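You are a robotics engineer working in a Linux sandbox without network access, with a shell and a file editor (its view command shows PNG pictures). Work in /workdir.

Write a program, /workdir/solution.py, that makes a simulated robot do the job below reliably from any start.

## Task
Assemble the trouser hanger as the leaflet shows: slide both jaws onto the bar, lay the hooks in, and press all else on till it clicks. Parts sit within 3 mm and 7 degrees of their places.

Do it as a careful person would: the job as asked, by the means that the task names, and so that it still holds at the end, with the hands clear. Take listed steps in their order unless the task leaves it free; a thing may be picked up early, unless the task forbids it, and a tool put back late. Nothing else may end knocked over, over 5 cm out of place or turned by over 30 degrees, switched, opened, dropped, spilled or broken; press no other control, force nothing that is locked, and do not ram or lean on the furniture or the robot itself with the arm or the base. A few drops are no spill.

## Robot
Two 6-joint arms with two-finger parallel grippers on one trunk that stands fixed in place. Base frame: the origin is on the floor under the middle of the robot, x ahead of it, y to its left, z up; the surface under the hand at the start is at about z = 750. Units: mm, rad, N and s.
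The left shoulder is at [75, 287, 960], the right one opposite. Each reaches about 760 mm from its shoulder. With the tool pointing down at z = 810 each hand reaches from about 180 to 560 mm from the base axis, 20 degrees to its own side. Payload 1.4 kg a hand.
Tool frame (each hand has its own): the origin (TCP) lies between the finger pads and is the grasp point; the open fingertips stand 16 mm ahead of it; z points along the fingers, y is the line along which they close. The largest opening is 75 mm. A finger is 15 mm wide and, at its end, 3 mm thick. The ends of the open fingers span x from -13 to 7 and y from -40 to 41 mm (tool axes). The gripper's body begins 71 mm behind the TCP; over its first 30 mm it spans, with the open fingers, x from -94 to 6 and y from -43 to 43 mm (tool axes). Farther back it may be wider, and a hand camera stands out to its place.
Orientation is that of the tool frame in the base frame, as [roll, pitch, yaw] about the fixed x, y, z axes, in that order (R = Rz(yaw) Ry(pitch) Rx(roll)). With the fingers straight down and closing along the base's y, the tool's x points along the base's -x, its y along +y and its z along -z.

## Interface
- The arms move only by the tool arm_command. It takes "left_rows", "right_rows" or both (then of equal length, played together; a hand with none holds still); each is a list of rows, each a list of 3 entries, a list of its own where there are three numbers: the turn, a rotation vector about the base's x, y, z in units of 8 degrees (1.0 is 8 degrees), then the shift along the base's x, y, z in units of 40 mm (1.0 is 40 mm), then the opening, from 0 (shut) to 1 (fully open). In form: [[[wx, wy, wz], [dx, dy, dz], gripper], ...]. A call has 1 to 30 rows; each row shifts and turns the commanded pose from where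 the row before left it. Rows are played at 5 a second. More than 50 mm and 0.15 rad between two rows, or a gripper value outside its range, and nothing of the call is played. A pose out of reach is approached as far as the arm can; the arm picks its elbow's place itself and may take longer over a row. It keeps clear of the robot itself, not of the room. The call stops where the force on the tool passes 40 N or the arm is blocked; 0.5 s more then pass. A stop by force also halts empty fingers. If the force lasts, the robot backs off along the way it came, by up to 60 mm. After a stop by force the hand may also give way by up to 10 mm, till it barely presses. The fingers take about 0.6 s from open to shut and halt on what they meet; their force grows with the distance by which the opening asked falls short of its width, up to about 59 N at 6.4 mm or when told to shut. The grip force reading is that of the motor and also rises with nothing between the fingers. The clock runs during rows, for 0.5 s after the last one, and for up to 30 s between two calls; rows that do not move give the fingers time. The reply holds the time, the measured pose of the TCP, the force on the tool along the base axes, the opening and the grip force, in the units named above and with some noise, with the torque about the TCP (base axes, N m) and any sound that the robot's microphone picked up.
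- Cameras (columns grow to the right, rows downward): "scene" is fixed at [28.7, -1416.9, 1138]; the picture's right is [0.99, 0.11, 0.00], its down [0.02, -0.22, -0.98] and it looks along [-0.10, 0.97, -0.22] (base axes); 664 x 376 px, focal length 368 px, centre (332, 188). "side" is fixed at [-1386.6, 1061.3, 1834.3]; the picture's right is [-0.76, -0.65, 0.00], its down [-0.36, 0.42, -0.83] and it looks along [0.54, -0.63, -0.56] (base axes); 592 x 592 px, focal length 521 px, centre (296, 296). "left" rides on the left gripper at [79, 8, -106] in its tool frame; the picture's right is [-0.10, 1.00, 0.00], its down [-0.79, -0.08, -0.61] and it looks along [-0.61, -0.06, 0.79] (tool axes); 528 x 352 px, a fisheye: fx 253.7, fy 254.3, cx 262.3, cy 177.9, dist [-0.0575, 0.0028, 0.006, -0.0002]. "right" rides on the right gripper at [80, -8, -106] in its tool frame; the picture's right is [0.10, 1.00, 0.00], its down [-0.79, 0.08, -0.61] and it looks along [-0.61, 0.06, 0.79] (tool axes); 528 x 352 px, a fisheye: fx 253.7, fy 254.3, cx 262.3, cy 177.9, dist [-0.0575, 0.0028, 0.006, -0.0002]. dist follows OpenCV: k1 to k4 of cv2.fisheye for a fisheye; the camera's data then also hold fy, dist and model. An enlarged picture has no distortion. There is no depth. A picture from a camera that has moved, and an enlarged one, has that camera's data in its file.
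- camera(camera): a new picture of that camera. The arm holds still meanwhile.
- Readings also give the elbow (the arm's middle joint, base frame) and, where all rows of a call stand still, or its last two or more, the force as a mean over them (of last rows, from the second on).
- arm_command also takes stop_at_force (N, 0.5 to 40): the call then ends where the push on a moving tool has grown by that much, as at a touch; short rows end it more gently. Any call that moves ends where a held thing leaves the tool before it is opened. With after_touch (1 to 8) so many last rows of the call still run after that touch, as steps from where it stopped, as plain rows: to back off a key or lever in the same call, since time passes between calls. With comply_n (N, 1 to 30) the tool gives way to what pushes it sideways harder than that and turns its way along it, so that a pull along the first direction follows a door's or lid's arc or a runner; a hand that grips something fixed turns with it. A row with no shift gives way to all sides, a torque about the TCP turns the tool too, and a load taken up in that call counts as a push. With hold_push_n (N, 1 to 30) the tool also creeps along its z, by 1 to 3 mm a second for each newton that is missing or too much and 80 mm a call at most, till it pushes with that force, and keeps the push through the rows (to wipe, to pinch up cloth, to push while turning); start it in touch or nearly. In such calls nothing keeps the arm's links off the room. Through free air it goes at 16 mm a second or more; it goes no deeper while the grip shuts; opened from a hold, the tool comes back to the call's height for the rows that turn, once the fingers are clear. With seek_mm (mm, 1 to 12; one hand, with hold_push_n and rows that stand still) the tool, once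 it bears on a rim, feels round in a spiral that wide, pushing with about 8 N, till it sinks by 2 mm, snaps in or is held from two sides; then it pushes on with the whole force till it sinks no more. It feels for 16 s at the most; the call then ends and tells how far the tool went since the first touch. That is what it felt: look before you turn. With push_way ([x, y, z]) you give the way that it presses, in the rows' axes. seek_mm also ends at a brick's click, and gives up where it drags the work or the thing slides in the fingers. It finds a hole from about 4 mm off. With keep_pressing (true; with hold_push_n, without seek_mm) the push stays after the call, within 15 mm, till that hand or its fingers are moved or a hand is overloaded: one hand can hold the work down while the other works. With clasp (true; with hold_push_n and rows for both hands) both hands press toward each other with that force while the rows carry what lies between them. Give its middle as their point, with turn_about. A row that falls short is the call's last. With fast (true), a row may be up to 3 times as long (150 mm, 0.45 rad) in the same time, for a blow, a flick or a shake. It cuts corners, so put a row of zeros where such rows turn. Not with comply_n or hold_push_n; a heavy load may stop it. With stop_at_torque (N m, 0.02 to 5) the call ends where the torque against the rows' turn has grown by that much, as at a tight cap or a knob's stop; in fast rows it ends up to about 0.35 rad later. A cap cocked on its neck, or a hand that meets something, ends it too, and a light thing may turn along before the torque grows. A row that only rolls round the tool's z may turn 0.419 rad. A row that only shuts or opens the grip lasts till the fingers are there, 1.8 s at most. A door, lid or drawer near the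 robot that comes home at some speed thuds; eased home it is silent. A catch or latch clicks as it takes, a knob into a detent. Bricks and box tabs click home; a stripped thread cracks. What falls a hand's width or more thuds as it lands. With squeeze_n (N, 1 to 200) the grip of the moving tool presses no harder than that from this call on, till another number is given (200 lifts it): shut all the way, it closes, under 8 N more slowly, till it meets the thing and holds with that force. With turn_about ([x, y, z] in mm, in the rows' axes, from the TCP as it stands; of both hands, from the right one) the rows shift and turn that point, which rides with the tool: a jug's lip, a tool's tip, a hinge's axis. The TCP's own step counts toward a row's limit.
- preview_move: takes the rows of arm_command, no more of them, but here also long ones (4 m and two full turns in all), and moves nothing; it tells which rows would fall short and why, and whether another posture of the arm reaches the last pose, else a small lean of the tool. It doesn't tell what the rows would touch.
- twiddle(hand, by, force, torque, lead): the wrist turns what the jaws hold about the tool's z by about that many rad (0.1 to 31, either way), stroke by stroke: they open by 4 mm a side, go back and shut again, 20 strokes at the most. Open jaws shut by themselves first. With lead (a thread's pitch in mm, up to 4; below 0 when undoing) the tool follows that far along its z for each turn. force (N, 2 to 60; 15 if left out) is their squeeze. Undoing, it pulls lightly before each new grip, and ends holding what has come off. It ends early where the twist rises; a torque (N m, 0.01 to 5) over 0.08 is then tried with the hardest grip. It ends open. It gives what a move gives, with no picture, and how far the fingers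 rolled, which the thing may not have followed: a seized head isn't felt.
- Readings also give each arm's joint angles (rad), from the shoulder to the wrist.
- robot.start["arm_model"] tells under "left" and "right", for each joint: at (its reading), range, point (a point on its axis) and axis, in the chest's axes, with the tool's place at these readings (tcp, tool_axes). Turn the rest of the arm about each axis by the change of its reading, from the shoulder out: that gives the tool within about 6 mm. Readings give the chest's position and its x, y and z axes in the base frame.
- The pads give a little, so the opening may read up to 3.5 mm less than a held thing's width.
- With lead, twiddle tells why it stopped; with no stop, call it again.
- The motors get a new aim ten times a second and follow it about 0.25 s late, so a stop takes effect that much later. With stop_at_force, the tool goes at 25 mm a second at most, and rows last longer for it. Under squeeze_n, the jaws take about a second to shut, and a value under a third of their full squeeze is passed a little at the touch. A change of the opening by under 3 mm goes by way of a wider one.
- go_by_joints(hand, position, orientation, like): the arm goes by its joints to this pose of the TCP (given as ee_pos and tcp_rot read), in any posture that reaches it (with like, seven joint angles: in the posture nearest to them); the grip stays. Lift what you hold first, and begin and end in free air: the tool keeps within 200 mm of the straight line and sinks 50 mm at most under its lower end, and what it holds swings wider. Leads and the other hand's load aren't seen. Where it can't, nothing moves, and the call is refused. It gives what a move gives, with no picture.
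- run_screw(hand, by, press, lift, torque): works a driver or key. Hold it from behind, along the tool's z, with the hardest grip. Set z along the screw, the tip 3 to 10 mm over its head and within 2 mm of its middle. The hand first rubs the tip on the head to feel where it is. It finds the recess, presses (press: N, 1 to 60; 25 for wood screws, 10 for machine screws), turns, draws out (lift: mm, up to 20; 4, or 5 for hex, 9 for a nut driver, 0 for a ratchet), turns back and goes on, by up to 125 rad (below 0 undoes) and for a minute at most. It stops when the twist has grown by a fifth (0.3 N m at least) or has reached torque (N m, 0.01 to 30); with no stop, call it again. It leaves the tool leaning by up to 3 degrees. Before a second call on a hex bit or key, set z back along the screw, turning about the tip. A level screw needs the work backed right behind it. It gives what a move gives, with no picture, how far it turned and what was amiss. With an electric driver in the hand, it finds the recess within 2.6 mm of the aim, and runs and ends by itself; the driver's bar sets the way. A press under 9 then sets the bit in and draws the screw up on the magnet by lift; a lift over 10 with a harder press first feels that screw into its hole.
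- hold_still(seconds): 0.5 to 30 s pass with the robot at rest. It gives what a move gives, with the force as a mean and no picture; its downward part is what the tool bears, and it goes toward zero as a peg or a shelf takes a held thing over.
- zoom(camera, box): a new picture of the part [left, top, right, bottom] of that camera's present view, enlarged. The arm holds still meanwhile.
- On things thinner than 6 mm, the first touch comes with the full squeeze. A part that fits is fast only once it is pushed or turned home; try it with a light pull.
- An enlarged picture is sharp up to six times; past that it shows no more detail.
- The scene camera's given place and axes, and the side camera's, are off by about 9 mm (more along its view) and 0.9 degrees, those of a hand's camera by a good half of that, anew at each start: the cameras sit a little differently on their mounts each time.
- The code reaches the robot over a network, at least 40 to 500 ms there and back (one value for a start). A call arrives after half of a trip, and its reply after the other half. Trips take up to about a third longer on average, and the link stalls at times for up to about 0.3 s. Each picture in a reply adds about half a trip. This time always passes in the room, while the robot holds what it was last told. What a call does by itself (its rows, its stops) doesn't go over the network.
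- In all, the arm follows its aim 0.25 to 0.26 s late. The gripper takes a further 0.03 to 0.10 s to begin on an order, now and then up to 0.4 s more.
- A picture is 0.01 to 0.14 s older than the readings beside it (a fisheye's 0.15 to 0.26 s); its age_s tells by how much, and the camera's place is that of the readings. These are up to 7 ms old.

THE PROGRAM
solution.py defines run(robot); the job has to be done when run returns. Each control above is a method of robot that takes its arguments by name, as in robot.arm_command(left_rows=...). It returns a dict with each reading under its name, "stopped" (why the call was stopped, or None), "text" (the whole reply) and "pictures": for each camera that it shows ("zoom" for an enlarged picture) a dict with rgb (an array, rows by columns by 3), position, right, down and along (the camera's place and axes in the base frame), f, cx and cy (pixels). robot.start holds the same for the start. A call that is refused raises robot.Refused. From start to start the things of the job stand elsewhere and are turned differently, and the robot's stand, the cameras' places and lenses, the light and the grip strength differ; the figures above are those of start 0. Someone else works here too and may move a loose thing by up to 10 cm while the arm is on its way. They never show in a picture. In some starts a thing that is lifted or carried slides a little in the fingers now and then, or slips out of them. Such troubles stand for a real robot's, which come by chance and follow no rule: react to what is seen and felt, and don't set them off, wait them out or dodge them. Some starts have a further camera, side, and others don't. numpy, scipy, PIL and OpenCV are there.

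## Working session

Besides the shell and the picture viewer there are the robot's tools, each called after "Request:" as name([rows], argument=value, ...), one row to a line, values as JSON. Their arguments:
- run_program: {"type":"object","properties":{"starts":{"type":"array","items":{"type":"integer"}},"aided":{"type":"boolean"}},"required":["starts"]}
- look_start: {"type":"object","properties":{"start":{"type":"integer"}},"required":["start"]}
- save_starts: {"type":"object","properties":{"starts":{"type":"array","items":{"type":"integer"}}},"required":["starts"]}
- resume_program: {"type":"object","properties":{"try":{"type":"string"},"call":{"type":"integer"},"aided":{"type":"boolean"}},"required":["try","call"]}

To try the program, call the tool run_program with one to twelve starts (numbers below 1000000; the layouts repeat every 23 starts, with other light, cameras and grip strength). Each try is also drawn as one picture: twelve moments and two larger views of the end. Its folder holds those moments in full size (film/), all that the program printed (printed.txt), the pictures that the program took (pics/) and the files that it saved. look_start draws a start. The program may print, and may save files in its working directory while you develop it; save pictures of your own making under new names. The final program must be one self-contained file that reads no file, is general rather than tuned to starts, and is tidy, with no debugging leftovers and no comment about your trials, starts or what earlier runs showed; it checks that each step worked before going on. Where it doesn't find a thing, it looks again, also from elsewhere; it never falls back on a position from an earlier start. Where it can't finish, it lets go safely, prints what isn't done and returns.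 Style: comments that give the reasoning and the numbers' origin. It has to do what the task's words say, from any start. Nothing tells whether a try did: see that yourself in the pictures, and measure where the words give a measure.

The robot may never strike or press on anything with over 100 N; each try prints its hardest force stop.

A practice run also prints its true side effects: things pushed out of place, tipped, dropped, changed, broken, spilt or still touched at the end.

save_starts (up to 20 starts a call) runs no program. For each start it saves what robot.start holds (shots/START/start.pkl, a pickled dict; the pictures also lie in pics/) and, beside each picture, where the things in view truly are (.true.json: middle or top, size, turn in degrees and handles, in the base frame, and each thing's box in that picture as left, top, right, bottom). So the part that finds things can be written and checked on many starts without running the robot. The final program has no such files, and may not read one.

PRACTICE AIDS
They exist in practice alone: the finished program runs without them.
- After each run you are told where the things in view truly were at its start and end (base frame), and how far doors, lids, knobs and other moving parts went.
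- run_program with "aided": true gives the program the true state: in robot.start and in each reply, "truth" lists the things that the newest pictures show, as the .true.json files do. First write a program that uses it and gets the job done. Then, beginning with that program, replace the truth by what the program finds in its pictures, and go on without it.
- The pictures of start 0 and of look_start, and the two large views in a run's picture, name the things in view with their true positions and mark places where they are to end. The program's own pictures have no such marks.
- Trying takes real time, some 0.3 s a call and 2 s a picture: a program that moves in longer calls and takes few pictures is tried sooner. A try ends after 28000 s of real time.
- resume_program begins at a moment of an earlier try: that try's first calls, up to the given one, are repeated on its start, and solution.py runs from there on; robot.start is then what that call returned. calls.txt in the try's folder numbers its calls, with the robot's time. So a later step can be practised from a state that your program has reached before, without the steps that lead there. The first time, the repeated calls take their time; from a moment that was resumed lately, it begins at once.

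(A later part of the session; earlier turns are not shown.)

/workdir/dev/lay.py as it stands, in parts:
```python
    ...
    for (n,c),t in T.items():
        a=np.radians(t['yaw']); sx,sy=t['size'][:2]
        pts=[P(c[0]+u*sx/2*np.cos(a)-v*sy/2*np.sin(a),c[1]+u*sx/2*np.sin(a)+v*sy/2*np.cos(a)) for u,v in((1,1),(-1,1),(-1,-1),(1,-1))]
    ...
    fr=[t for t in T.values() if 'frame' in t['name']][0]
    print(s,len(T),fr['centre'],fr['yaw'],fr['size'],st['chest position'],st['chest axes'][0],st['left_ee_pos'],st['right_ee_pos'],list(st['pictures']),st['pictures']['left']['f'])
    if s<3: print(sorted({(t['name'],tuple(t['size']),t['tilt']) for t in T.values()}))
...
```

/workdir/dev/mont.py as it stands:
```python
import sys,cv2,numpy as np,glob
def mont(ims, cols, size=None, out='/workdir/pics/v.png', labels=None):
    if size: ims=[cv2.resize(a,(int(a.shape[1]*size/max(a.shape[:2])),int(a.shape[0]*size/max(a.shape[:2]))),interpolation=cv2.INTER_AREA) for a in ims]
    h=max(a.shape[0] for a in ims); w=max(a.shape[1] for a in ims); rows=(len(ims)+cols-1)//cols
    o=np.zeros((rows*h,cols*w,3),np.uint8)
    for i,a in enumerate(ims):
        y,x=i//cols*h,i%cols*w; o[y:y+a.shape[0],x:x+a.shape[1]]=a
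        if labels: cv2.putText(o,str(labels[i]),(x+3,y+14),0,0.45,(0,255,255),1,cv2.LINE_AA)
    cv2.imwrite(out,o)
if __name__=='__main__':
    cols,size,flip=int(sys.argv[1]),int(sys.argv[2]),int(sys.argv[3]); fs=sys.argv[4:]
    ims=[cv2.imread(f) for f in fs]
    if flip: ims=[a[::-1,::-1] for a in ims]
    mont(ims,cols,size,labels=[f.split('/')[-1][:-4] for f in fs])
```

View /workdir/pics/v.png

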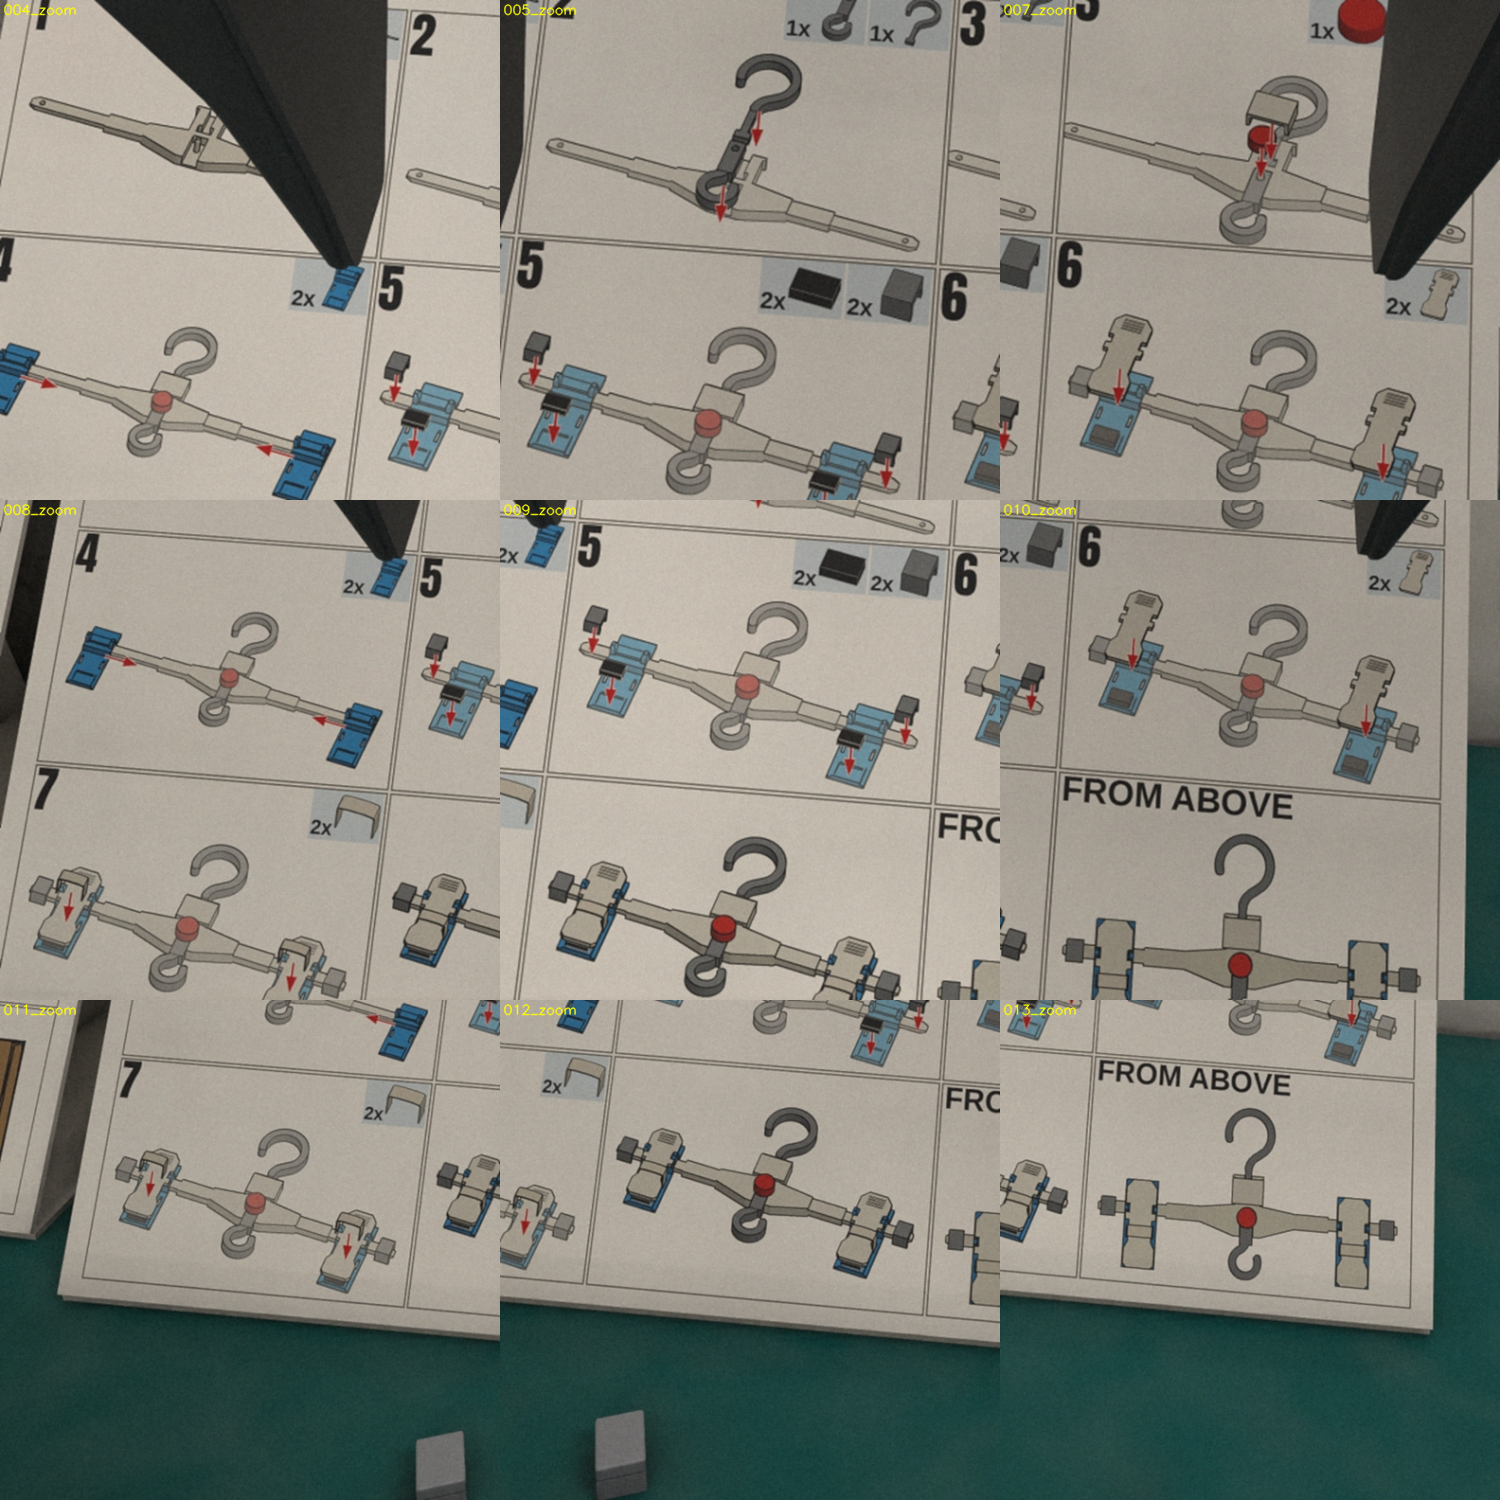

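```bash
cd /workdir; sed -i "s/t\['yaw'\]); sx/t.get('yaw',0)); sx/; /if s<3/d; s/,st\['chest position'\],st\['chest axes'\]\[0\]//; s/,fr\['size'\]//" dev/lay.py; rm pics/v.png; python3 dev/lay.py | tail -5
```

```text
2 16 [407.0, -60.0, 759.0] -90.0 [310.8, 118.3, 962.8] [345.6, -189.8, 963.5] ['scene', 'right', 'left', 'side'] 253.7
3 16 [461.0, -73.0, 759.0] -96.0 [319.5, 91.5, 965.1] [354.0, -269.1, 963.3] ['scene', 'right', 'left', 'side'] 253.7
4 16 [446.0, -69.0, 759.0] 86.0 [308.5, 123.3, 965.4] [293.1, -158.2, 998.7] ['scene', 'right', 'left', 'side'] 253.7
5 16 [507.0, -66.0, 759.0] -88.0 [283.7, 427.3, 962.1] [314.7, -237.9, 989.4] ['scene', 'right', 'left', 'side'] 253.7
6 16 [468.0, -112.0, 759.0] 93.0 [299.0, 147.7, 985.7] [267.3, -455.0, 1015.2] ['scene', 'right', 'left', 'side'] 253.7Traceback (most recent call last):
  File "/workdir/dev/lay.py", line 12, in <module>
    a=np.radians(t.get('yaw',0)); sx,sy=t['size'][:2]
                                        ~^^^^^^^^
KeyError: 'size'
```

View /workdir/pics/v.png

```text
The path /workdir/pics/v.png does not exist. Please provide a valid path.
```

```bash
cd /workdir; sed -i "s/t\['size'\]\[:2\]/t.get('size',[5,5])[:2]; ('size' in t or print(t))/" dev/lay.py; python3 dev/lay.py | tail -7; ls pics
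```

```text
6 16 [468.0, -112.0, 759.0] 93.0 [299.0, 147.7, 985.7] [267.3, -455.0, 1015.2] ['scene', 'right', 'left', 'side'] 253.7
{'name': 'brown mailer right inner wall', 'centre': [410.0, 581.0, 751.0], 'handles': [[410.0, 558.0, 751.0]], 'moves': 'turns', 'axis': [-1.0, 0.0, 0.0], 'pivot': [410.0, 612.0, 751.0], 'now': 0.0, 'shut_open': [90.0, 0.0], 'box': [332, 94, 376, 163]}
7 16 [449.0, -50.0, 759.0] -93.0 [288.7, 423.2, 1001.0] [283.0, -176.6, 1025.4] ['scene', 'right', 'left', 'side'] 253.7
8 16 [457.0, -60.0, 759.0] -90.0 [309.7, 123.8, 996.8] [259.0, -465.0, 961.8] ['scene', 'right', 'left', 'side'] 253.7
9 16 [358.0, -45.0, 759.0] -103.0 [280.7, 432.5, 962.7] [343.9, -190.5, 965.0] ['scene', 'right', 'left', 'side'] 253.7
10 16 [454.0, 22.0, 759.0] -169.0 [345.5, 196.6, 965.8] [301.2, -142.8, 964.9] ['scene', 'right', 'left', 'side'] 253.7
11 16 [489.0, 33.0, 759.0] -82.0 [290.9, 162.9, 992.1] [268.0, -456.5, 1019.9] ['scene', 'right', 'left', 'side'] 253.7
v.png
```

View /workdir/pics/v.png

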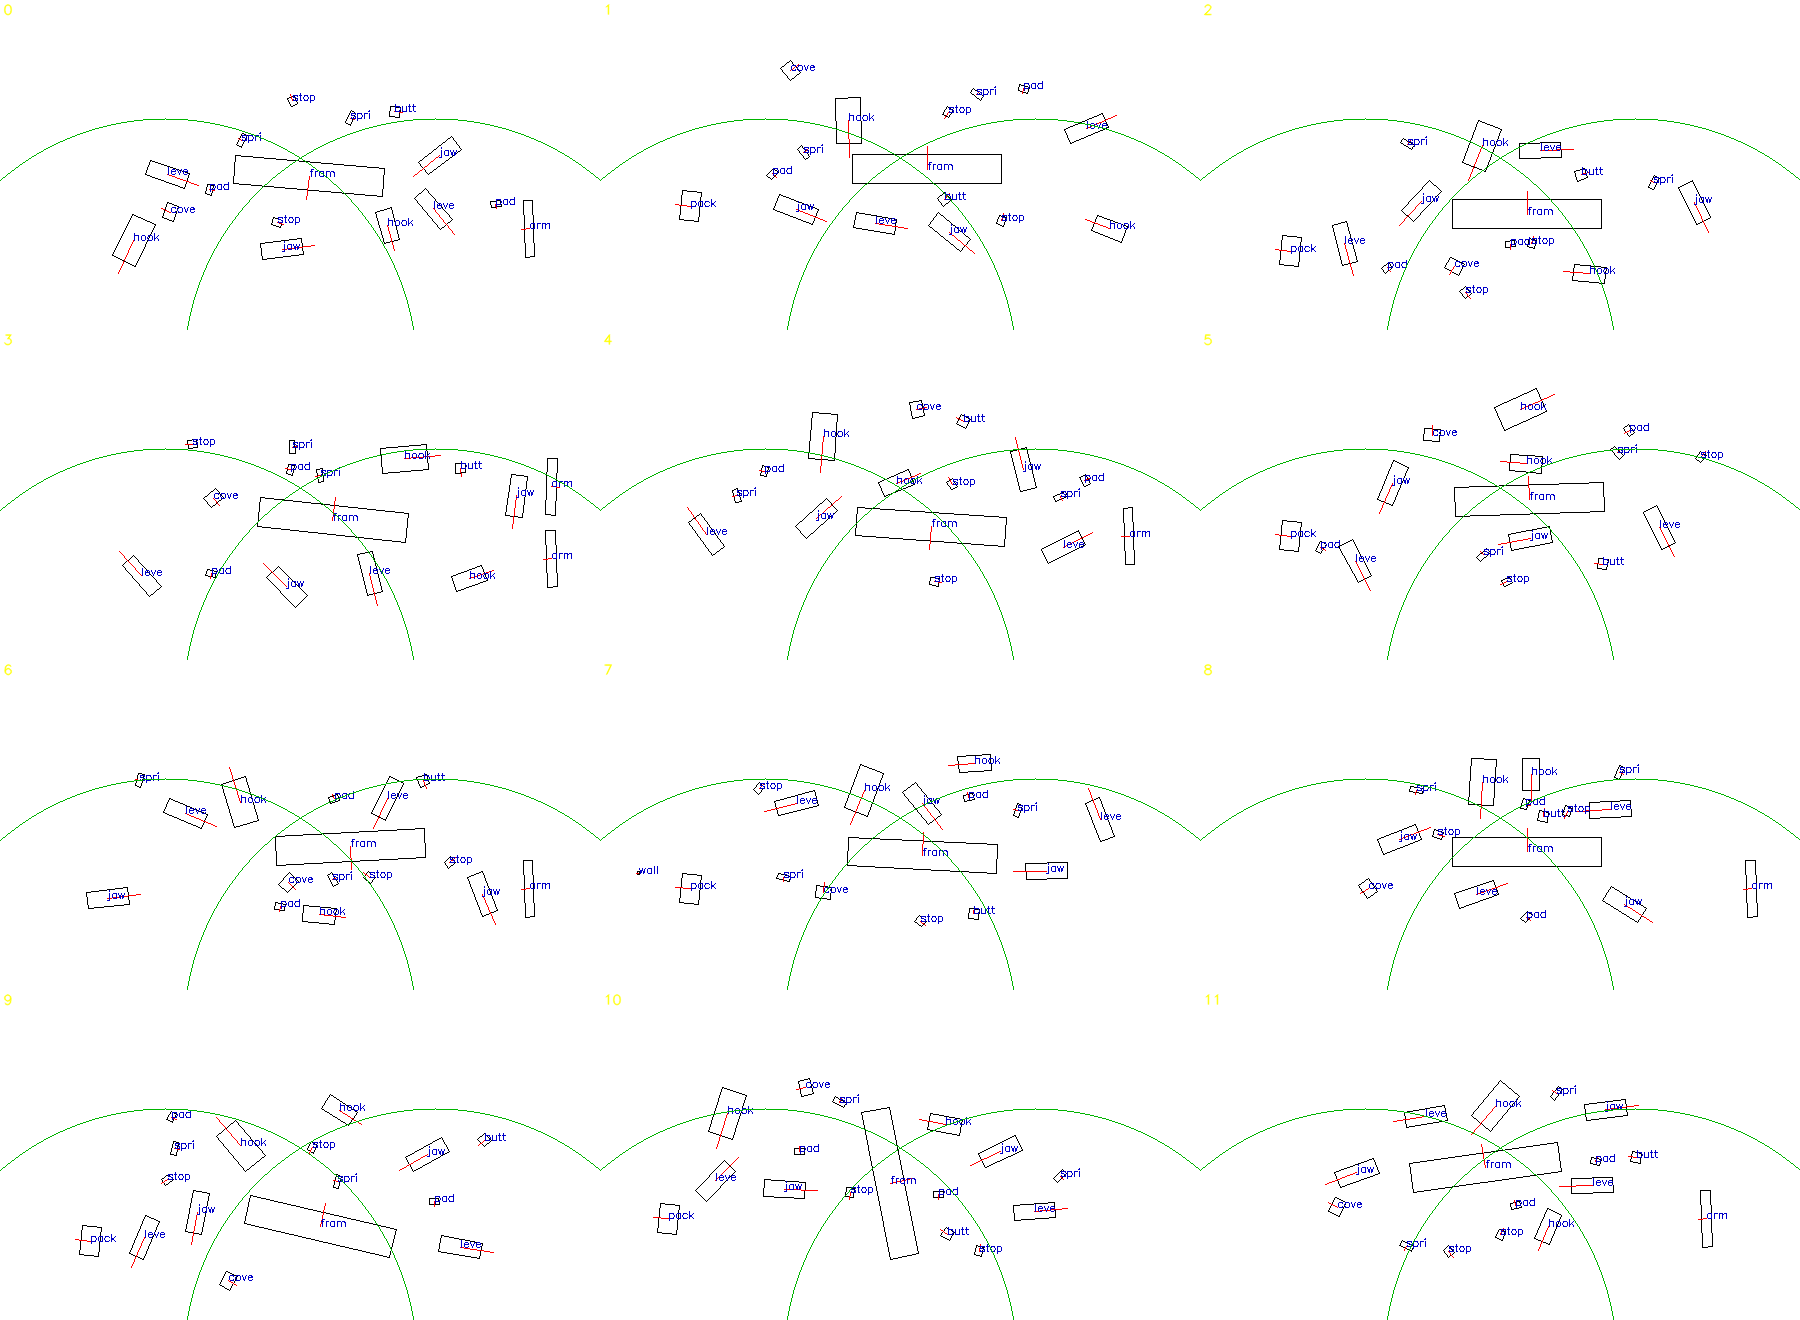

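```bash
cd /workdir; cat > dev/kin.py <<'EOF'
def unit(v):
    v = np.asarray(v, float)
    return v / np.linalg.norm(v)


def wrap(angle):
    return (angle + np.pi) % (2 * np.pi) - np.pi


def rot(vector):
    return cv2.Rodrigues(np.asarray(vector, float))[0]


def rotvec(R):
    return Rotation.from_matrix(R).as_rotvec()


def pose(R=None, p=(0, 0, 0)):
    T = np.eye(4)
    if R is not None:
        T[:3, :3] = R
    T[:3, 3] = p
    return T


def inv(T):
    return pose(T[:3, :3].T, -T[:3, :3].T @ T[:3, 3])


class Kinematics:
    USED = [0, 1, 3, 4, 5, 6]

    def __init__(self, model, chest):
        self.q0 = np.array(model["at"])[self.USED]
        self.low, self.high = np.array(model["range"])[self.USED].T
        self.points = np.array(model["point"])[self.USED] + chest
        self.axes = np.array([unit(a) for a in np.array(model["axis"])[self.USED]])
        axes = Rotation.from_matrix(np.array(model["tool_axes"]).T).as_matrix()
        self.tool0 = pose(axes, np.array(model["tcp"]) + chest)
        P, A = self.points, self.axes
        wrist = P[5] + A[5] * ((P[4] - P[5]) @ A[5])
        self.wrist_in_tool = axes.T @ (wrist - self.tool0[:3, 3])
        self.shoulder_out = np.linalg.norm((P[1] - P[0])[:2])
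        self.upper, self.fore = np.linalg.norm(P[2] - P[1]), np.linalg.norm(P[3] - P[2])
        self.drop = np.linalg.norm(wrist - P[3])
        self.sign, self.zero = np.ones(6), np.zeros(6)
        here = self.inverse(self.tool0)
        self.sign = np.sign([self.inverse(self.forward(self.q0 + 0.01 * e))[i] - here[i]
                             for i, e in enumerate(np.eye(6))])
        self.zero = self.q0 - self.sign * here

    def forward(self, q, jacobian=False):
        T, lines = np.eye(4), []
        for point, axis, angle in zip(self.points, self.axes, q - self.q0):
            lines.append((T[:3, :3] @ point + T[:3, 3], T[:3, :3] @ axis))
            R = rot(axis * angle)
            T = T @ pose(R, point - R @ point)
        T = T @ self.tool0
        if not jacobian:
            return T
        points, axes = np.array(lines).transpose(1, 0, 2)
        return T, np.vstack([np.cross(axes, T[:3, 3] - points).T, axes.T])

    def inverse(self, T):
        x, z = T[:3, 0], T[:3, 2]
        wrist = T[:3, :3] @ self.wrist_in_tool + T[:3, 3] - [*self.points[0, :2], self.points[1, 2]]
        swing = math.atan2(wrist[1], wrist[0])
        c, s = math.cos(swing), math.sin(swing)
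        pitch = math.atan2(z[0] * c + z[1] * s, -z[2])
        side = math.asin(max(-1.0, min(1.0, z[1] * c - z[0] * s)))
        ahead = np.array([c * math.cos(pitch), s * math.cos(pitch), math.sin(pitch)])
        roll = math.atan2(T[:3, 1] @ ahead, -x @ ahead)
        out = math.hypot(wrist[0], wrist[1]) - self.shoulder_out - self.drop * math.sin(pitch)
        up = wrist[2] + self.drop * math.cos(pitch)
        cosine = (out ** 2 + up ** 2 - self.upper ** 2 - self.fore ** 2) / (2 * self.upper * self.fore)
        if abs(cosine) > 1:
            return None
        bend = math.acos(cosine)
        lift = math.atan2(up, out) + math.atan2(self.fore * math.sin(bend), self.upper + self.fore * cosine)
        return wrap(self.zero + self.sign * [swing, lift, bend, pitch - lift + bend, side, roll])
EOF
cat > /tmp/t.py <<'EOF'
import numpy as np,cv2,math,pickle
from scipy.spatial.transform import Rotation
np.set_printoptions(precision=3,suppress=True,linewidth=200)
exec(open('dev/kin.py').read())
st=pickle.load(open('shots/0/start.pkl','rb'))
for side in('left','right'):
    k=Kinematics(st['arm_model'][side],np.array([0,0,960.]))
    print(k.sign,k.zero,k.wrist_in_tool,k.upper,k.fore,k.drop,k.shoulder_out)
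    for s in range(1,5):
        s2=pickle.load(open(f'shots/{s}/start.pkl','rb')); m=s2['arm_model'][side]
        q=np.array(m['at'])[k.USED]; T=k.forward(q)
        print(T[:3,3]-[0,0,960]-m['tcp'],np.degrees(rotvec(T[:3,:3]@np.array(m['tool_axes']))),(k.inverse(T)-q)*1000, T[:3,3]-s2[side+'_ee_pos'])
q=np.array([0.623, 0.33, 1.497, 0.679, 1.962, 0.463]);T=k.forward(q);print(T[:3,3],Rotation.from_matrix(T[:3,:3]).as_euler('xyz'),k.inverse(T))
EOF
python3 /tmp/t.py; python3 dev/mont.py 4 400 1 shots/{1,2,3,4,5,6,7,8,9,10,11,0}/pics/000_left.png
```

```text
[-1. -1.  1. -1.  1. -1.] [-0.     1.571  0.24   1.331  1.571 -0.   ] [ -43.969    0.004 -166.271] 264.01403371790667 252.21899214769695 73.9801725058595 20.047194317410113
[-0.056 -0.047 -0.003] [-0.007  0.01  -0.007] [ 0.01   0.015 -0.027  0.05   0.006  0.01 ] [-0.056 -0.047  0.097]
[-0.074 -0.016  0.08 ] [ 0.002 -0.    -0.01 ] [-0.007  0.003  0.005 -0.002 -0.002 -0.007] [-0.074 -0.016  0.18 ]
[-0.058 -0.029  0.009] [ 0.006  0.005 -0.002] [-0.012 -0.001  0.019 -0.014 -0.001 -0.012] [ 0.042  0.071 -0.091]
[-0.08  -0.049  0.003] [ 0.005  0.011 -0.005] [-0.005  0.003  0.002  0.    -0.002 -0.005] [-0.08  -0.149 -0.097]
[ 1. -1.  1. -1. -1.  1.] [-0.     1.571  0.24   1.331  1.571  0.   ] [ -43.965    0.043 -166.35 ] 263.97630575489154 252.14779396219194 73.96735841958453 20.0124960961895
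[ 0.005  0.02  -0.054] [0.004 0.009 0.006] [-0.003  0.002  0.002  0.003 -0.003 -0.003] [ 0.105 -0.18  -0.254]
[-0.05  -0.016 -0.033] [ 0.004 -0.001  0.011] [ 0.004  0.002 -0.012  0.01   0.001  0.004] [ 0.25   0.084 -0.033]
[ 0.05  -0.028 -0.038] [-0.    -0.002  0.005] [ 0.003  0.002 -0.009  0.009 -0.001  0.003] [ 0.05   0.272 -0.138]
[-0.064 -0.027 -0.1  ] [-0.006  0.009  0.01 ] [-0.     0.001  0.    -0.002  0.002 -0.   ] [-0.164 -0.227 -0.   ]
[464.619 -65.062 993.044] [-3.129  0.732 -3.107] [0.623 0.33  1.497 0.679 1.962 0.463]
```

View /workdir/pics/v.png

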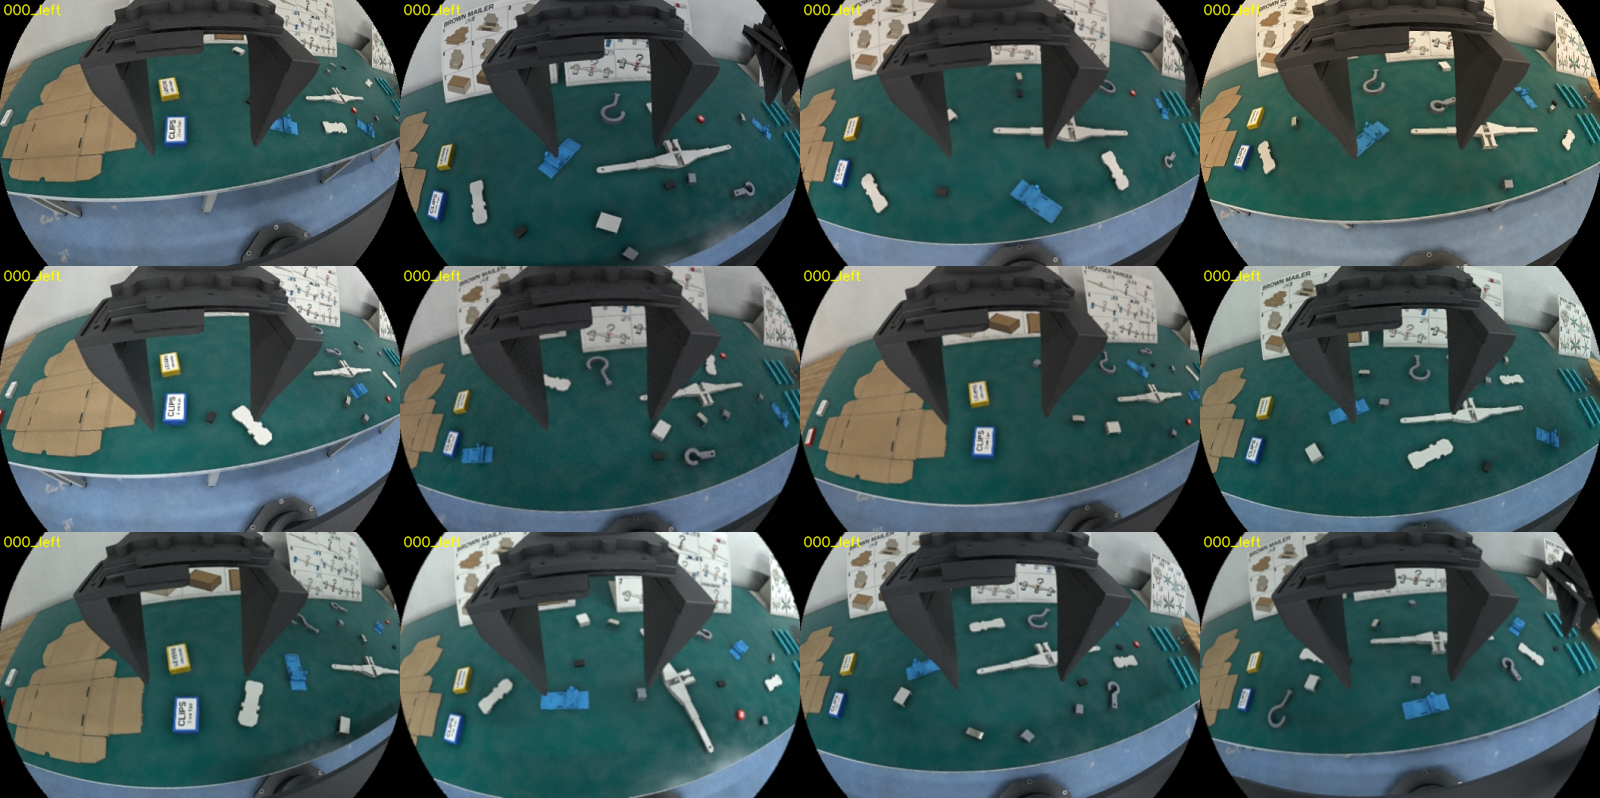

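```bash
cd /workdir; cat > dev/head.py <<'EOF'
import math, pickle, time
import cv2
import numpy as np
from scipy.spatial.transform import Rotation
np.set_printoptions(precision=2, suppress=True, linewidth=200)
EOF
cat > dev/base1.py <<'EOF'
DOWN = np.diag([-1.0, 1.0, -1.0])
def Rz(d): return rot([0,0,np.radians(d)])
def Ry(d): return rot([0,np.radians(d),0])
def Rx(d): return rot([np.radians(d),0,0])
LOG=[]
class Arm:
    def __init__(s, robot, side):
        s.robot, s.side = robot, side
        s.k = Kinematics(robot.start['arm_model'][side], np.array([0,0,960.]))
        s.take(robot.start); s.C = s.k.tool0.copy(); s.g = 1.0
        c = robot.start['pictures'][side]; s.lens=c
        s.mount = inv(s.T) @ pose(np.array([c['right'], c['down'], c['along']]).T, c['position'])
    def take(s, r):
        s.r = r
        s.T = pose(Rotation.from_euler('xyz', r[s.side+'_tcp_rot']).as_matrix(), r[s.side+'_ee_pos'])
        s.f = np.array(r[s.side+'_ft_force']); s.w = r[s.side+'_grip_width']; s.q = s.k.inverse(s.T)
    def play(s, Ts, g=None, **kw):
        if g is not None: s.g=g
        rows=[]
        for T in Ts:
            rows.append([(np.degrees(rotvec(T[:3,:3]@s.C[:3,:3].T))/8).tolist(), ((T[:3,3]-s.C[:3,3])/40).tolist(), s.g]); s.C=T
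        for i in range(0,len(rows),30):
            r=s.robot.arm_command(**{s.side+'_rows':rows[i:i+30]}, **kw)
        s.take(r)
        LOG.append(dict(side=s.side,C=s.C,T=s.T,qc=s.k.inverse(s.C),q=s.q,r={k:v for k,v in r.items() if k!='pictures'}))
        if r['stopped']: print('stopped',r['stopped'])
        return r
    def joints(s, q, g=None, still=0):
        q0=s.k.inverse(s.C)
        for n in range(1,100):
            Ts=[s.C]+[s.k.forward(q0+(q-q0)*(i+1)/n) for i in range(n)]
            if all(np.linalg.norm(a[:3,3]-b[:3,3])<45 and np.linalg.norm(rotvec(a[:3,:3]@b[:3,:3].T))<0.14 for a,b in zip(Ts,Ts[1:])): break
        return s.play(Ts[1:]+[Ts[-1]]*still,g)
    def line(s, T, g=None, step=40, still=0, **kw):
        rv=rotvec(T[:3,:3]@s.C[:3,:3].T); d=T[:3,3]-s.C[:3,3]
        n=int(max(1,np.ceil(np.linalg.norm(d)/step),np.ceil(np.linalg.norm(rv)/0.14)))
        return s.play([pose(rot(rv*(i+1)/n)@s.C[:3,:3], s.C[:3,3]+d*(i+1)/n) for i in range(n)]+[T]*still,g,**kw)
    def ik(s,T,m=0.08):
        q=s.k.inverse(T)
        return q if q is not None and (q>s.k.low+m).all() and (q<s.k.high-m).all() else None
EOF
cat dev/head.py dev/kin.py dev/base1.py > solution.py; cat >> solution.py <<'EOF'
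def run(robot):
    A={s:Arm(robot,s) for s in('left','right')}
    park={s:A[s].ik(pose(DOWN,[280,y,980])) for s,y in(('left',400),('right',-400))}
    for s in A: A[s].joints(park[s])
    truth=robot.start['truth']; print(type(truth), truth[0] if isinstance(truth,list) else truth.keys())
    things=truth if isinstance(truth,list) else truth['things']
    shots=[]; t0=time.time()
    for side,names in (('left',['jaw','lever','cover','stop']),('right',['frame','small','pad','button','spring'])):
        a=A[side]; sh=a.k.points[0]
        for name in names:
            t=min([t for t in things if name in t['name']],key=lambda t:np.hypot(t['centre'][0]-sh[0],t['centre'][1]-sh[1]))
            c=np.array(t['centre']); sw=np.degrees(np.arctan2(c[1]-sh[1],c[0]-sh[0]))
            for yaw,pitch,d in ((-95,0,0),(0,0,0),(95,0,0),(0,12,1),(0,-35,2)):
                R=Rz(sw+yaw)@Ry(pitch)@DOWN
                off=[[-25,0,65],[45,0,65],[-10,0,85]][d]
                T=pose(R,c-R@off); q=a.ik(T)
                if q is None: print('no',name,yaw,pitch); continue
                a.joints(q,still=2)
                r=robot.camera(camera=side)
                tt=[u for u in r['truth'] if u['name']==t['name'] and np.linalg.norm(np.array(u['centre'])-c)<10]
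                if not tt or 'box' not in tt[0]: print('nobox',name,tt); continue
                b=np.array(tt[0]['box'],float); m=(b[:2]+b[2:])/2; h=max(44,max(b[2:]-b[:2])/2+4)
                if name=='frame': h=70; m=np.array([262,[130,45,100][d]])
                z=robot.zoom(camera=side,box=[int(max(0,m[0]-h)),int(max(0,m[1]-h)),int(min(528,m[0]+h)),int(min(352,m[1]+h))])
                shots.append(dict(name=name,truth=t,side=side,T=a.T,wide=r['pictures'][side],zoom=z['pictures']['zoom'],all=r['truth']))
            a.line(pose(a.C[:3,:3],a.C[:3,3]+[0,0,40]))
        a.joints(park[side])
    print(len(shots),time.time()-t0)
    pickle.dump(dict(shots=shots,log=LOG),open('data.pkl','wb'))
EOF
```

```text
(no output)
```

Request:
run_program(starts=[2], aided=true)

```text
start 2: the program ran to its end; ended at 156 s after 91 calls; force stops 0; side effects: none; picture: runs/004_start2/film.png
truly, at the start (base frame, mm): white hanger frame middle [407.0, -60.0, 759.0], turned -90.0 degrees; large grey hook middle [559.0, 40.0, 755.0], turned 69.0 degrees; small grey hook middle [275.0, -199.0, 756.0], turned -6.0 degrees; blue hanger jaw middle [436.0, 174.0, 761.0], turned 47.0 degrees; blue hanger jaw middle [433.0, -432.0, 761.0], turned 116.0 degrees; white neck cover middle [292.0, 101.0, 757.0], turned 62.0 degrees; red size button middle [495.0, -180.0, 755.0], turned -161.0 degrees; black grip pad middle [288.0, 251.0, 754.0], turned 130.0 degrees; white hanger lever middle [343.0, 345.0, 754.0], turned 105.0 degrees; wide steel spring middle [563.0, 205.0, 760.0], turned -123.0 degrees; grey end stop middle [342.0, -71.0, 757.0], turned -106.0 degrees; black grip pad middle [341.0, -23.0, 754.0], turned 96.0 degrees; white hanger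 lever middle [549.0, -89.0, 754.0], turned -178.0 degrees; wide steel spring middle [477.0, -342.0, 760.0], turned -27.0 degrees; grey end stop middle [233.0, 77.0, 757.0], turned 131.0 degrees; blue packet middle [325.0, 465.0, 758.0], turned -6.0 degrees
truly, at the end (base frame, mm): white hanger frame middle [407.0, -60.0, 759.0], turned -90.0 degrees; large grey hook middle [559.0, 40.0, 755.0], turned 69.0 degrees; small grey hook middle [275.0, -199.0, 756.0], turned -6.0 degrees; blue hanger jaw middle [436.0, 174.0, 761.0], turned 47.0 degrees; blue hanger jaw middle [433.0, -432.0, 761.0], turned 116.0 degrees; white neck cover middle [292.0, 101.0, 757.0], turned 62.0 degrees; red size button middle [495.0, -180.0, 755.0], turned -161.0 degrees; black grip pad middle [288.0, 251.0, 754.0], turned 130.0 degrees; white hanger lever middle [343.0, 345.0, 754.0], turned 105.0 degrees; wide steel spring middle [563.0, 205.0, 760.0], turned -123.0 degrees; grey end stop middle [342.0, -71.0, 757.0], turned -106.0 degrees; black grip pad middle [341.0, -23.0, 754.0], turned 96.0 degrees; white hanger lever middle [549.0, -89.0, 754.0], turned -178.0 degrees; wide steel spring middle [477.0, -342.0, 760.0], turned -27.0 degrees; grey end stop middle [233.0, 77.0, 757.0], turned 131.0 degrees; blue packet middle [325.0, 465.0, 758.0], turned -6.0 degrees
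0, 'tilt': 0, 'foot_top_z': [750.0, 762.0]}]
nobox small [{'name': 'small grey hook', 'centre': [275.0, -199.0, 756.0], 'size': [36.0, 72.0, 12.0], 'yaw': -6.0, 'tilt': 0, 'foot_top_z': [750.0, 762.0]}]
nobox small [{'name': 'small grey hook', 'centre': [275.0, -199.0, 756.0], 'size': [36.0, 72.0, 12.0], 'yaw': -6.0, 'tilt': 0, 'foot_top_z': [750.0, 762.0]}]
nobox small [{'name': 'small grey hook', 'centre': [275.0, -199.0, 756.0], 'size': [36.0, 72.0, 12.0], 'yaw': -6.0, 'tilt': 0, 'foot_top_z': [750.0, 762.0]}]
no small 0 -35
nobox pad [{'name': 'black grip pad', 'centre': [341.0, -23.0, 754.0], 'size': [22.0, 14.0, 8.0], 'yaw': 96.0, 'tilt': 0, 'foot_top_z': [750.0, 758.0]}]
nobox pad [{'name': 'black grip pad', 'centre': [341.0, -23.0, 754.0], 'size': [22.0, 14.0, 8.0], 'yaw': 96.0, 'tilt': 0, 'foot_top_z': [750.0, 758.0]}]
nobox pad [{'name': 'black grip pad', 'centre': [341.0, -23.0, 754.0], 'size': [22.0, 14.0, 8.0], 'yaw': 96.0, 'tilt': 0, 'foot_top_z': [750.0, 758.0]}]
no pad 0 12
nobox pad [{'name': 'black grip pad', 'centre': [341.0, -23.0, 754.0], 'size': [22.0, 14.0, 8.0], 'yaw': 96.0, 'tilt': 0, 'foot_top_z': [750.0, 758.0]}]
nobox button [{'name': 'red size button', 'centre': [495.0, -180.0, 755.0], 'size': [22.0, 22.0, 10.0], 'yaw': -161.0, 'tilt': 0, 'foot_top_z': [750.0, 760.0]}]
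nobox button [{'name': 'red size button', 'centre': [495.0, -180.0, 755.0], 'size': [22.0, 22.0, 10.0], 'yaw': -161.0, 'tilt': 0, 'foot_top_z': [750.0, 760.0]}]
nobox button [{'name': 'red size button', 'centre': [495.0, -180.0, 755.0], 'size': [22.0, 22.0, 10.0], 'yaw': -161.0, 'tilt': 0, 'foot_top_z': [750.0, 760.0]}]
no button 0 12
nobox button [{'name': 'red size button', 'centre': [495.0, -180.0, 755.0], 'size': [22.0, 22.0, 10.0], 'yaw': -161.0, 'tilt': 0, 'foot_top_z': [750.0, 760.0]}]
nobox spring [{'name': 'wide steel spring', 'centre': [477.0, -342.0, 760.0], 'size': [29.0, 12.0, 21.0], 'yaw': -27.0, 'tilt': 0, 'foot_top_z': [750.0, 771.0]}]
nobox spring [{'name': 'wide steel spring', 'centre': [477.0, -342.0, 760.0], 'size': [29.0, 12.0, 21.0], 'yaw': -27.0, 'tilt': 0, 'foot_top_z': [750.0, 771.0]}]
nobox spring [{'name': 'wide steel spring', 'centre': [477.0, -342.0, 760.0], 'size': [29.0, 12.0, 21.0], 'yaw': -27.0, 'tilt': 0, 'foot_top_z': [750.0, 771.0]}]
no spring 0 12
nobox spring [{'name': 'wide steel spring', 'centre': [477.0, -342.0, 760.0], 'size': [29.0, 12.0, 21.0], 'yaw': -27.0, 'tilt': 0, 'foot_top_z': [750.0, 771.0]}]
0 177.8018946647644
```

```bash
cd /workdir; cat >> dev/base1.py <<'EOF'
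def zoom_at(a, P, rad):
    c=a.lens; Tc=a.T@a.mount
    v = Tc[:3,:3].T @ (np.array(P)-Tc[:3,3]); th = np.arctan2(np.hypot(*v[:2]), v[2]); k = c['dist']
    td = th*(1+k[0]*th**2+k[1]*th**4+k[2]*th**6+k[3]*th**8); u = v[:2]/np.hypot(*v[:2])*td*[c['f'],c['fy']]+[c['cx'],c['cy']]
    h = min(175,max(40,rad/np.linalg.norm(v)*c['f'])); u=np.clip(u,h,[528-h,352-h])
    return a.robot.zoom(camera=a.side, box=[int(round(b)) for b in (*(u-h),*(u+h))])
EOF
cat dev/head.py dev/kin.py dev/base1.py > solution.py; cat >> solution.py <<'EOF'
def run(robot):
    A={s:Arm(robot,s) for s in('left','right')}
    park={s:A[s].ik(pose(DOWN,[280,y,980])) for s,y in(('left',400),('right',-400))}
    for s in A: A[s].joints(park[s])
    things=robot.start['truth']
    shots=[]; t0=time.time(); tz=0
    for side,names in (('left',['jaw','lever','cover','stop','large']),('right',['frame','small','pad','button','spring','end'])):
        a=A[side]; sh=a.k.points[0]
        for name in names:
            t=min([t for t in things if (name if name!='end' else 'frame') in t['name']],key=lambda t:np.hypot(t['centre'][0]-sh[0],t['centre'][1]-sh[1]))
            c=np.array(t['centre'])
            if name=='end': c=c+[-15,-125,-5]
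            sw=np.degrees(np.arctan2(c[1]-sh[1],c[0]-sh[0]))
            for yaw,pitch,d in ((-95,0,0),(0,0,0),(95,0,0),(0,0,1),(0,-30,2),(90,-35,2),(-90,-35,2)):
                off=[[-15,0,55],[45,0,85],[-10,0,85]][d]
                for lean in (0,10,20,30):
                    R=Rz(sw)@Ry(-lean)@Rz(yaw)@Ry(pitch)@DOWN
                    T=pose(R,c-R@off); q=a.ik(T)
                    if q is not None: break
                if q is None: print('no',name,yaw,pitch); continue
                a.joints(q,still=2)
                t1=time.time(); z=zoom_at(a,c,min(55,np.hypot(*t['size'][:2])/2+8)); tz+=time.time()-t1
                shots.append(dict(name=name,truth=t,side=side,T=a.T,zoom=z['pictures']['zoom']))
            a.line(pose(a.C[:3,:3],a.C[:3,3]+[0,0,60]))
        a.joints(park[side])
    print(len(shots),time.time()-t0,tz)
    pickle.dump(dict(shots=shots,log=LOG),open('data.pkl','wb'))
EOF
```

```text
(no output)
```

Request:
run_program(starts=[2], aided=true)

```text
start 2: the program ran to its end; ended at 269 s after 153 calls; force stops 0; side effects: none; picture: runs/005_start2/film.png
truly, at the start (base frame, mm): white hanger frame middle [407.0, -60.0, 759.0], turned -90.0 degrees; large grey hook middle [559.0, 40.0, 755.0], turned 69.0 degrees; small grey hook middle [275.0, -199.0, 756.0], turned -6.0 degrees; blue hanger jaw middle [436.0, 174.0, 761.0], turned 47.0 degrees; blue hanger jaw middle [433.0, -432.0, 761.0], turned 116.0 degrees; white neck cover middle [292.0, 101.0, 757.0], turned 62.0 degrees; red size button middle [495.0, -180.0, 755.0], turned -161.0 degrees; black grip pad middle [288.0, 251.0, 754.0], turned 130.0 degrees; white hanger lever middle [343.0, 345.0, 754.0], turned 105.0 degrees; wide steel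 spring middle [563.0, 205.0, 760.0], turned -123.0 degrees; grey end stop middle [342.0, -71.0, 757.0], turned -106.0 degrees; black grip pad middle [341.0, -23.0, 754.0], turned 96.0 degrees; white hanger lever middle [549.0, -89.0, 754.0], turned -178.0 degrees; wide steel spring middle [477.0, -342.0, 760.0], turned -27.0 degrees; grey end stop middle [233.0, 77.0, 757.0], turned 131.0 degrees; blue packet middle [325.0, 465.0, 758.0], turned -6.0 degrees
truly, at the end (base frame, mm): white hanger frame middle [454.0, -29.0, 759.0], turned -105.0 degrees; large grey hook middle [559.0, 40.0, 755.0], turned 69.0 degrees; small grey hook middle [275.0, -199.0, 756.0], turned -6.0 degrees; blue hanger jaw middle [436.0, 174.0, 761.0], turned 47.0 degrees; blue hanger jaw middle [432.0, -432.0, 761.0], turned 116.0 degrees; white neck cover middle [292.0, 101.0, 757.0], turned 62.0 degrees; red size button middle [495.0, -180.0, 755.0], turned -161.0 degrees; black grip pad middle [288.0, 251.0, 754.0], turned 130.0 degrees; white hanger lever middle [343.0, 345.0, 754.0], turned 105.0 degrees; wide steel spring middle [563.0, 205.0, 760.0], turned -123.0 degrees; grey end stop middle [306.0, -92.0, 757.0], turned -147.0 degrees; black grip pad middle [341.0, -23.0, 754.0], turned 96.0 degrees; white hanger lever middle [549.0, -89.0, 754.0], turned -178.0 degrees; wide steel spring middle [484.0, -328.0, 756.0], turned -27.0 degrees; grey end stop middle [233.0, 77.0, 757.0], turned 131.0 degrees; teal dryer arm middle [325.0, -559.0, 758.0], turned 2.0 degrees
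no lever 90 -35
no lever -90 -35
no cover 90 -35
no cover -90 -35
no stop 90 -35
no stop -90 -35
no small 90 -35
no small -90 -35
69 302.730055809021 93.01333951950073
```

```bash
cd /workdir; cat > dev/show.py <<'EOF'
import sys,pickle; sys.path.insert(0,'/workdir/dev'); from mont import mont
S=pickle.load(open(sys.argv[1]+'/data.pkl','rb'))['shots']
sel=[(i,s) for i,s in enumerate(S) if s['name'] in sys.argv[4:] or str(i) in sys.argv[4:]]
mont([s['zoom']['rgb'][::-1,::-1,::-1] for i,s in sel],int(sys.argv[2]),int(sys.argv[3]),labels=[f"{i} {s['name']}" for i,s in sel])
EOF
python3 dev/show.py runs/005_start2 4 480 jaw frame
```

```text
(no output)
```

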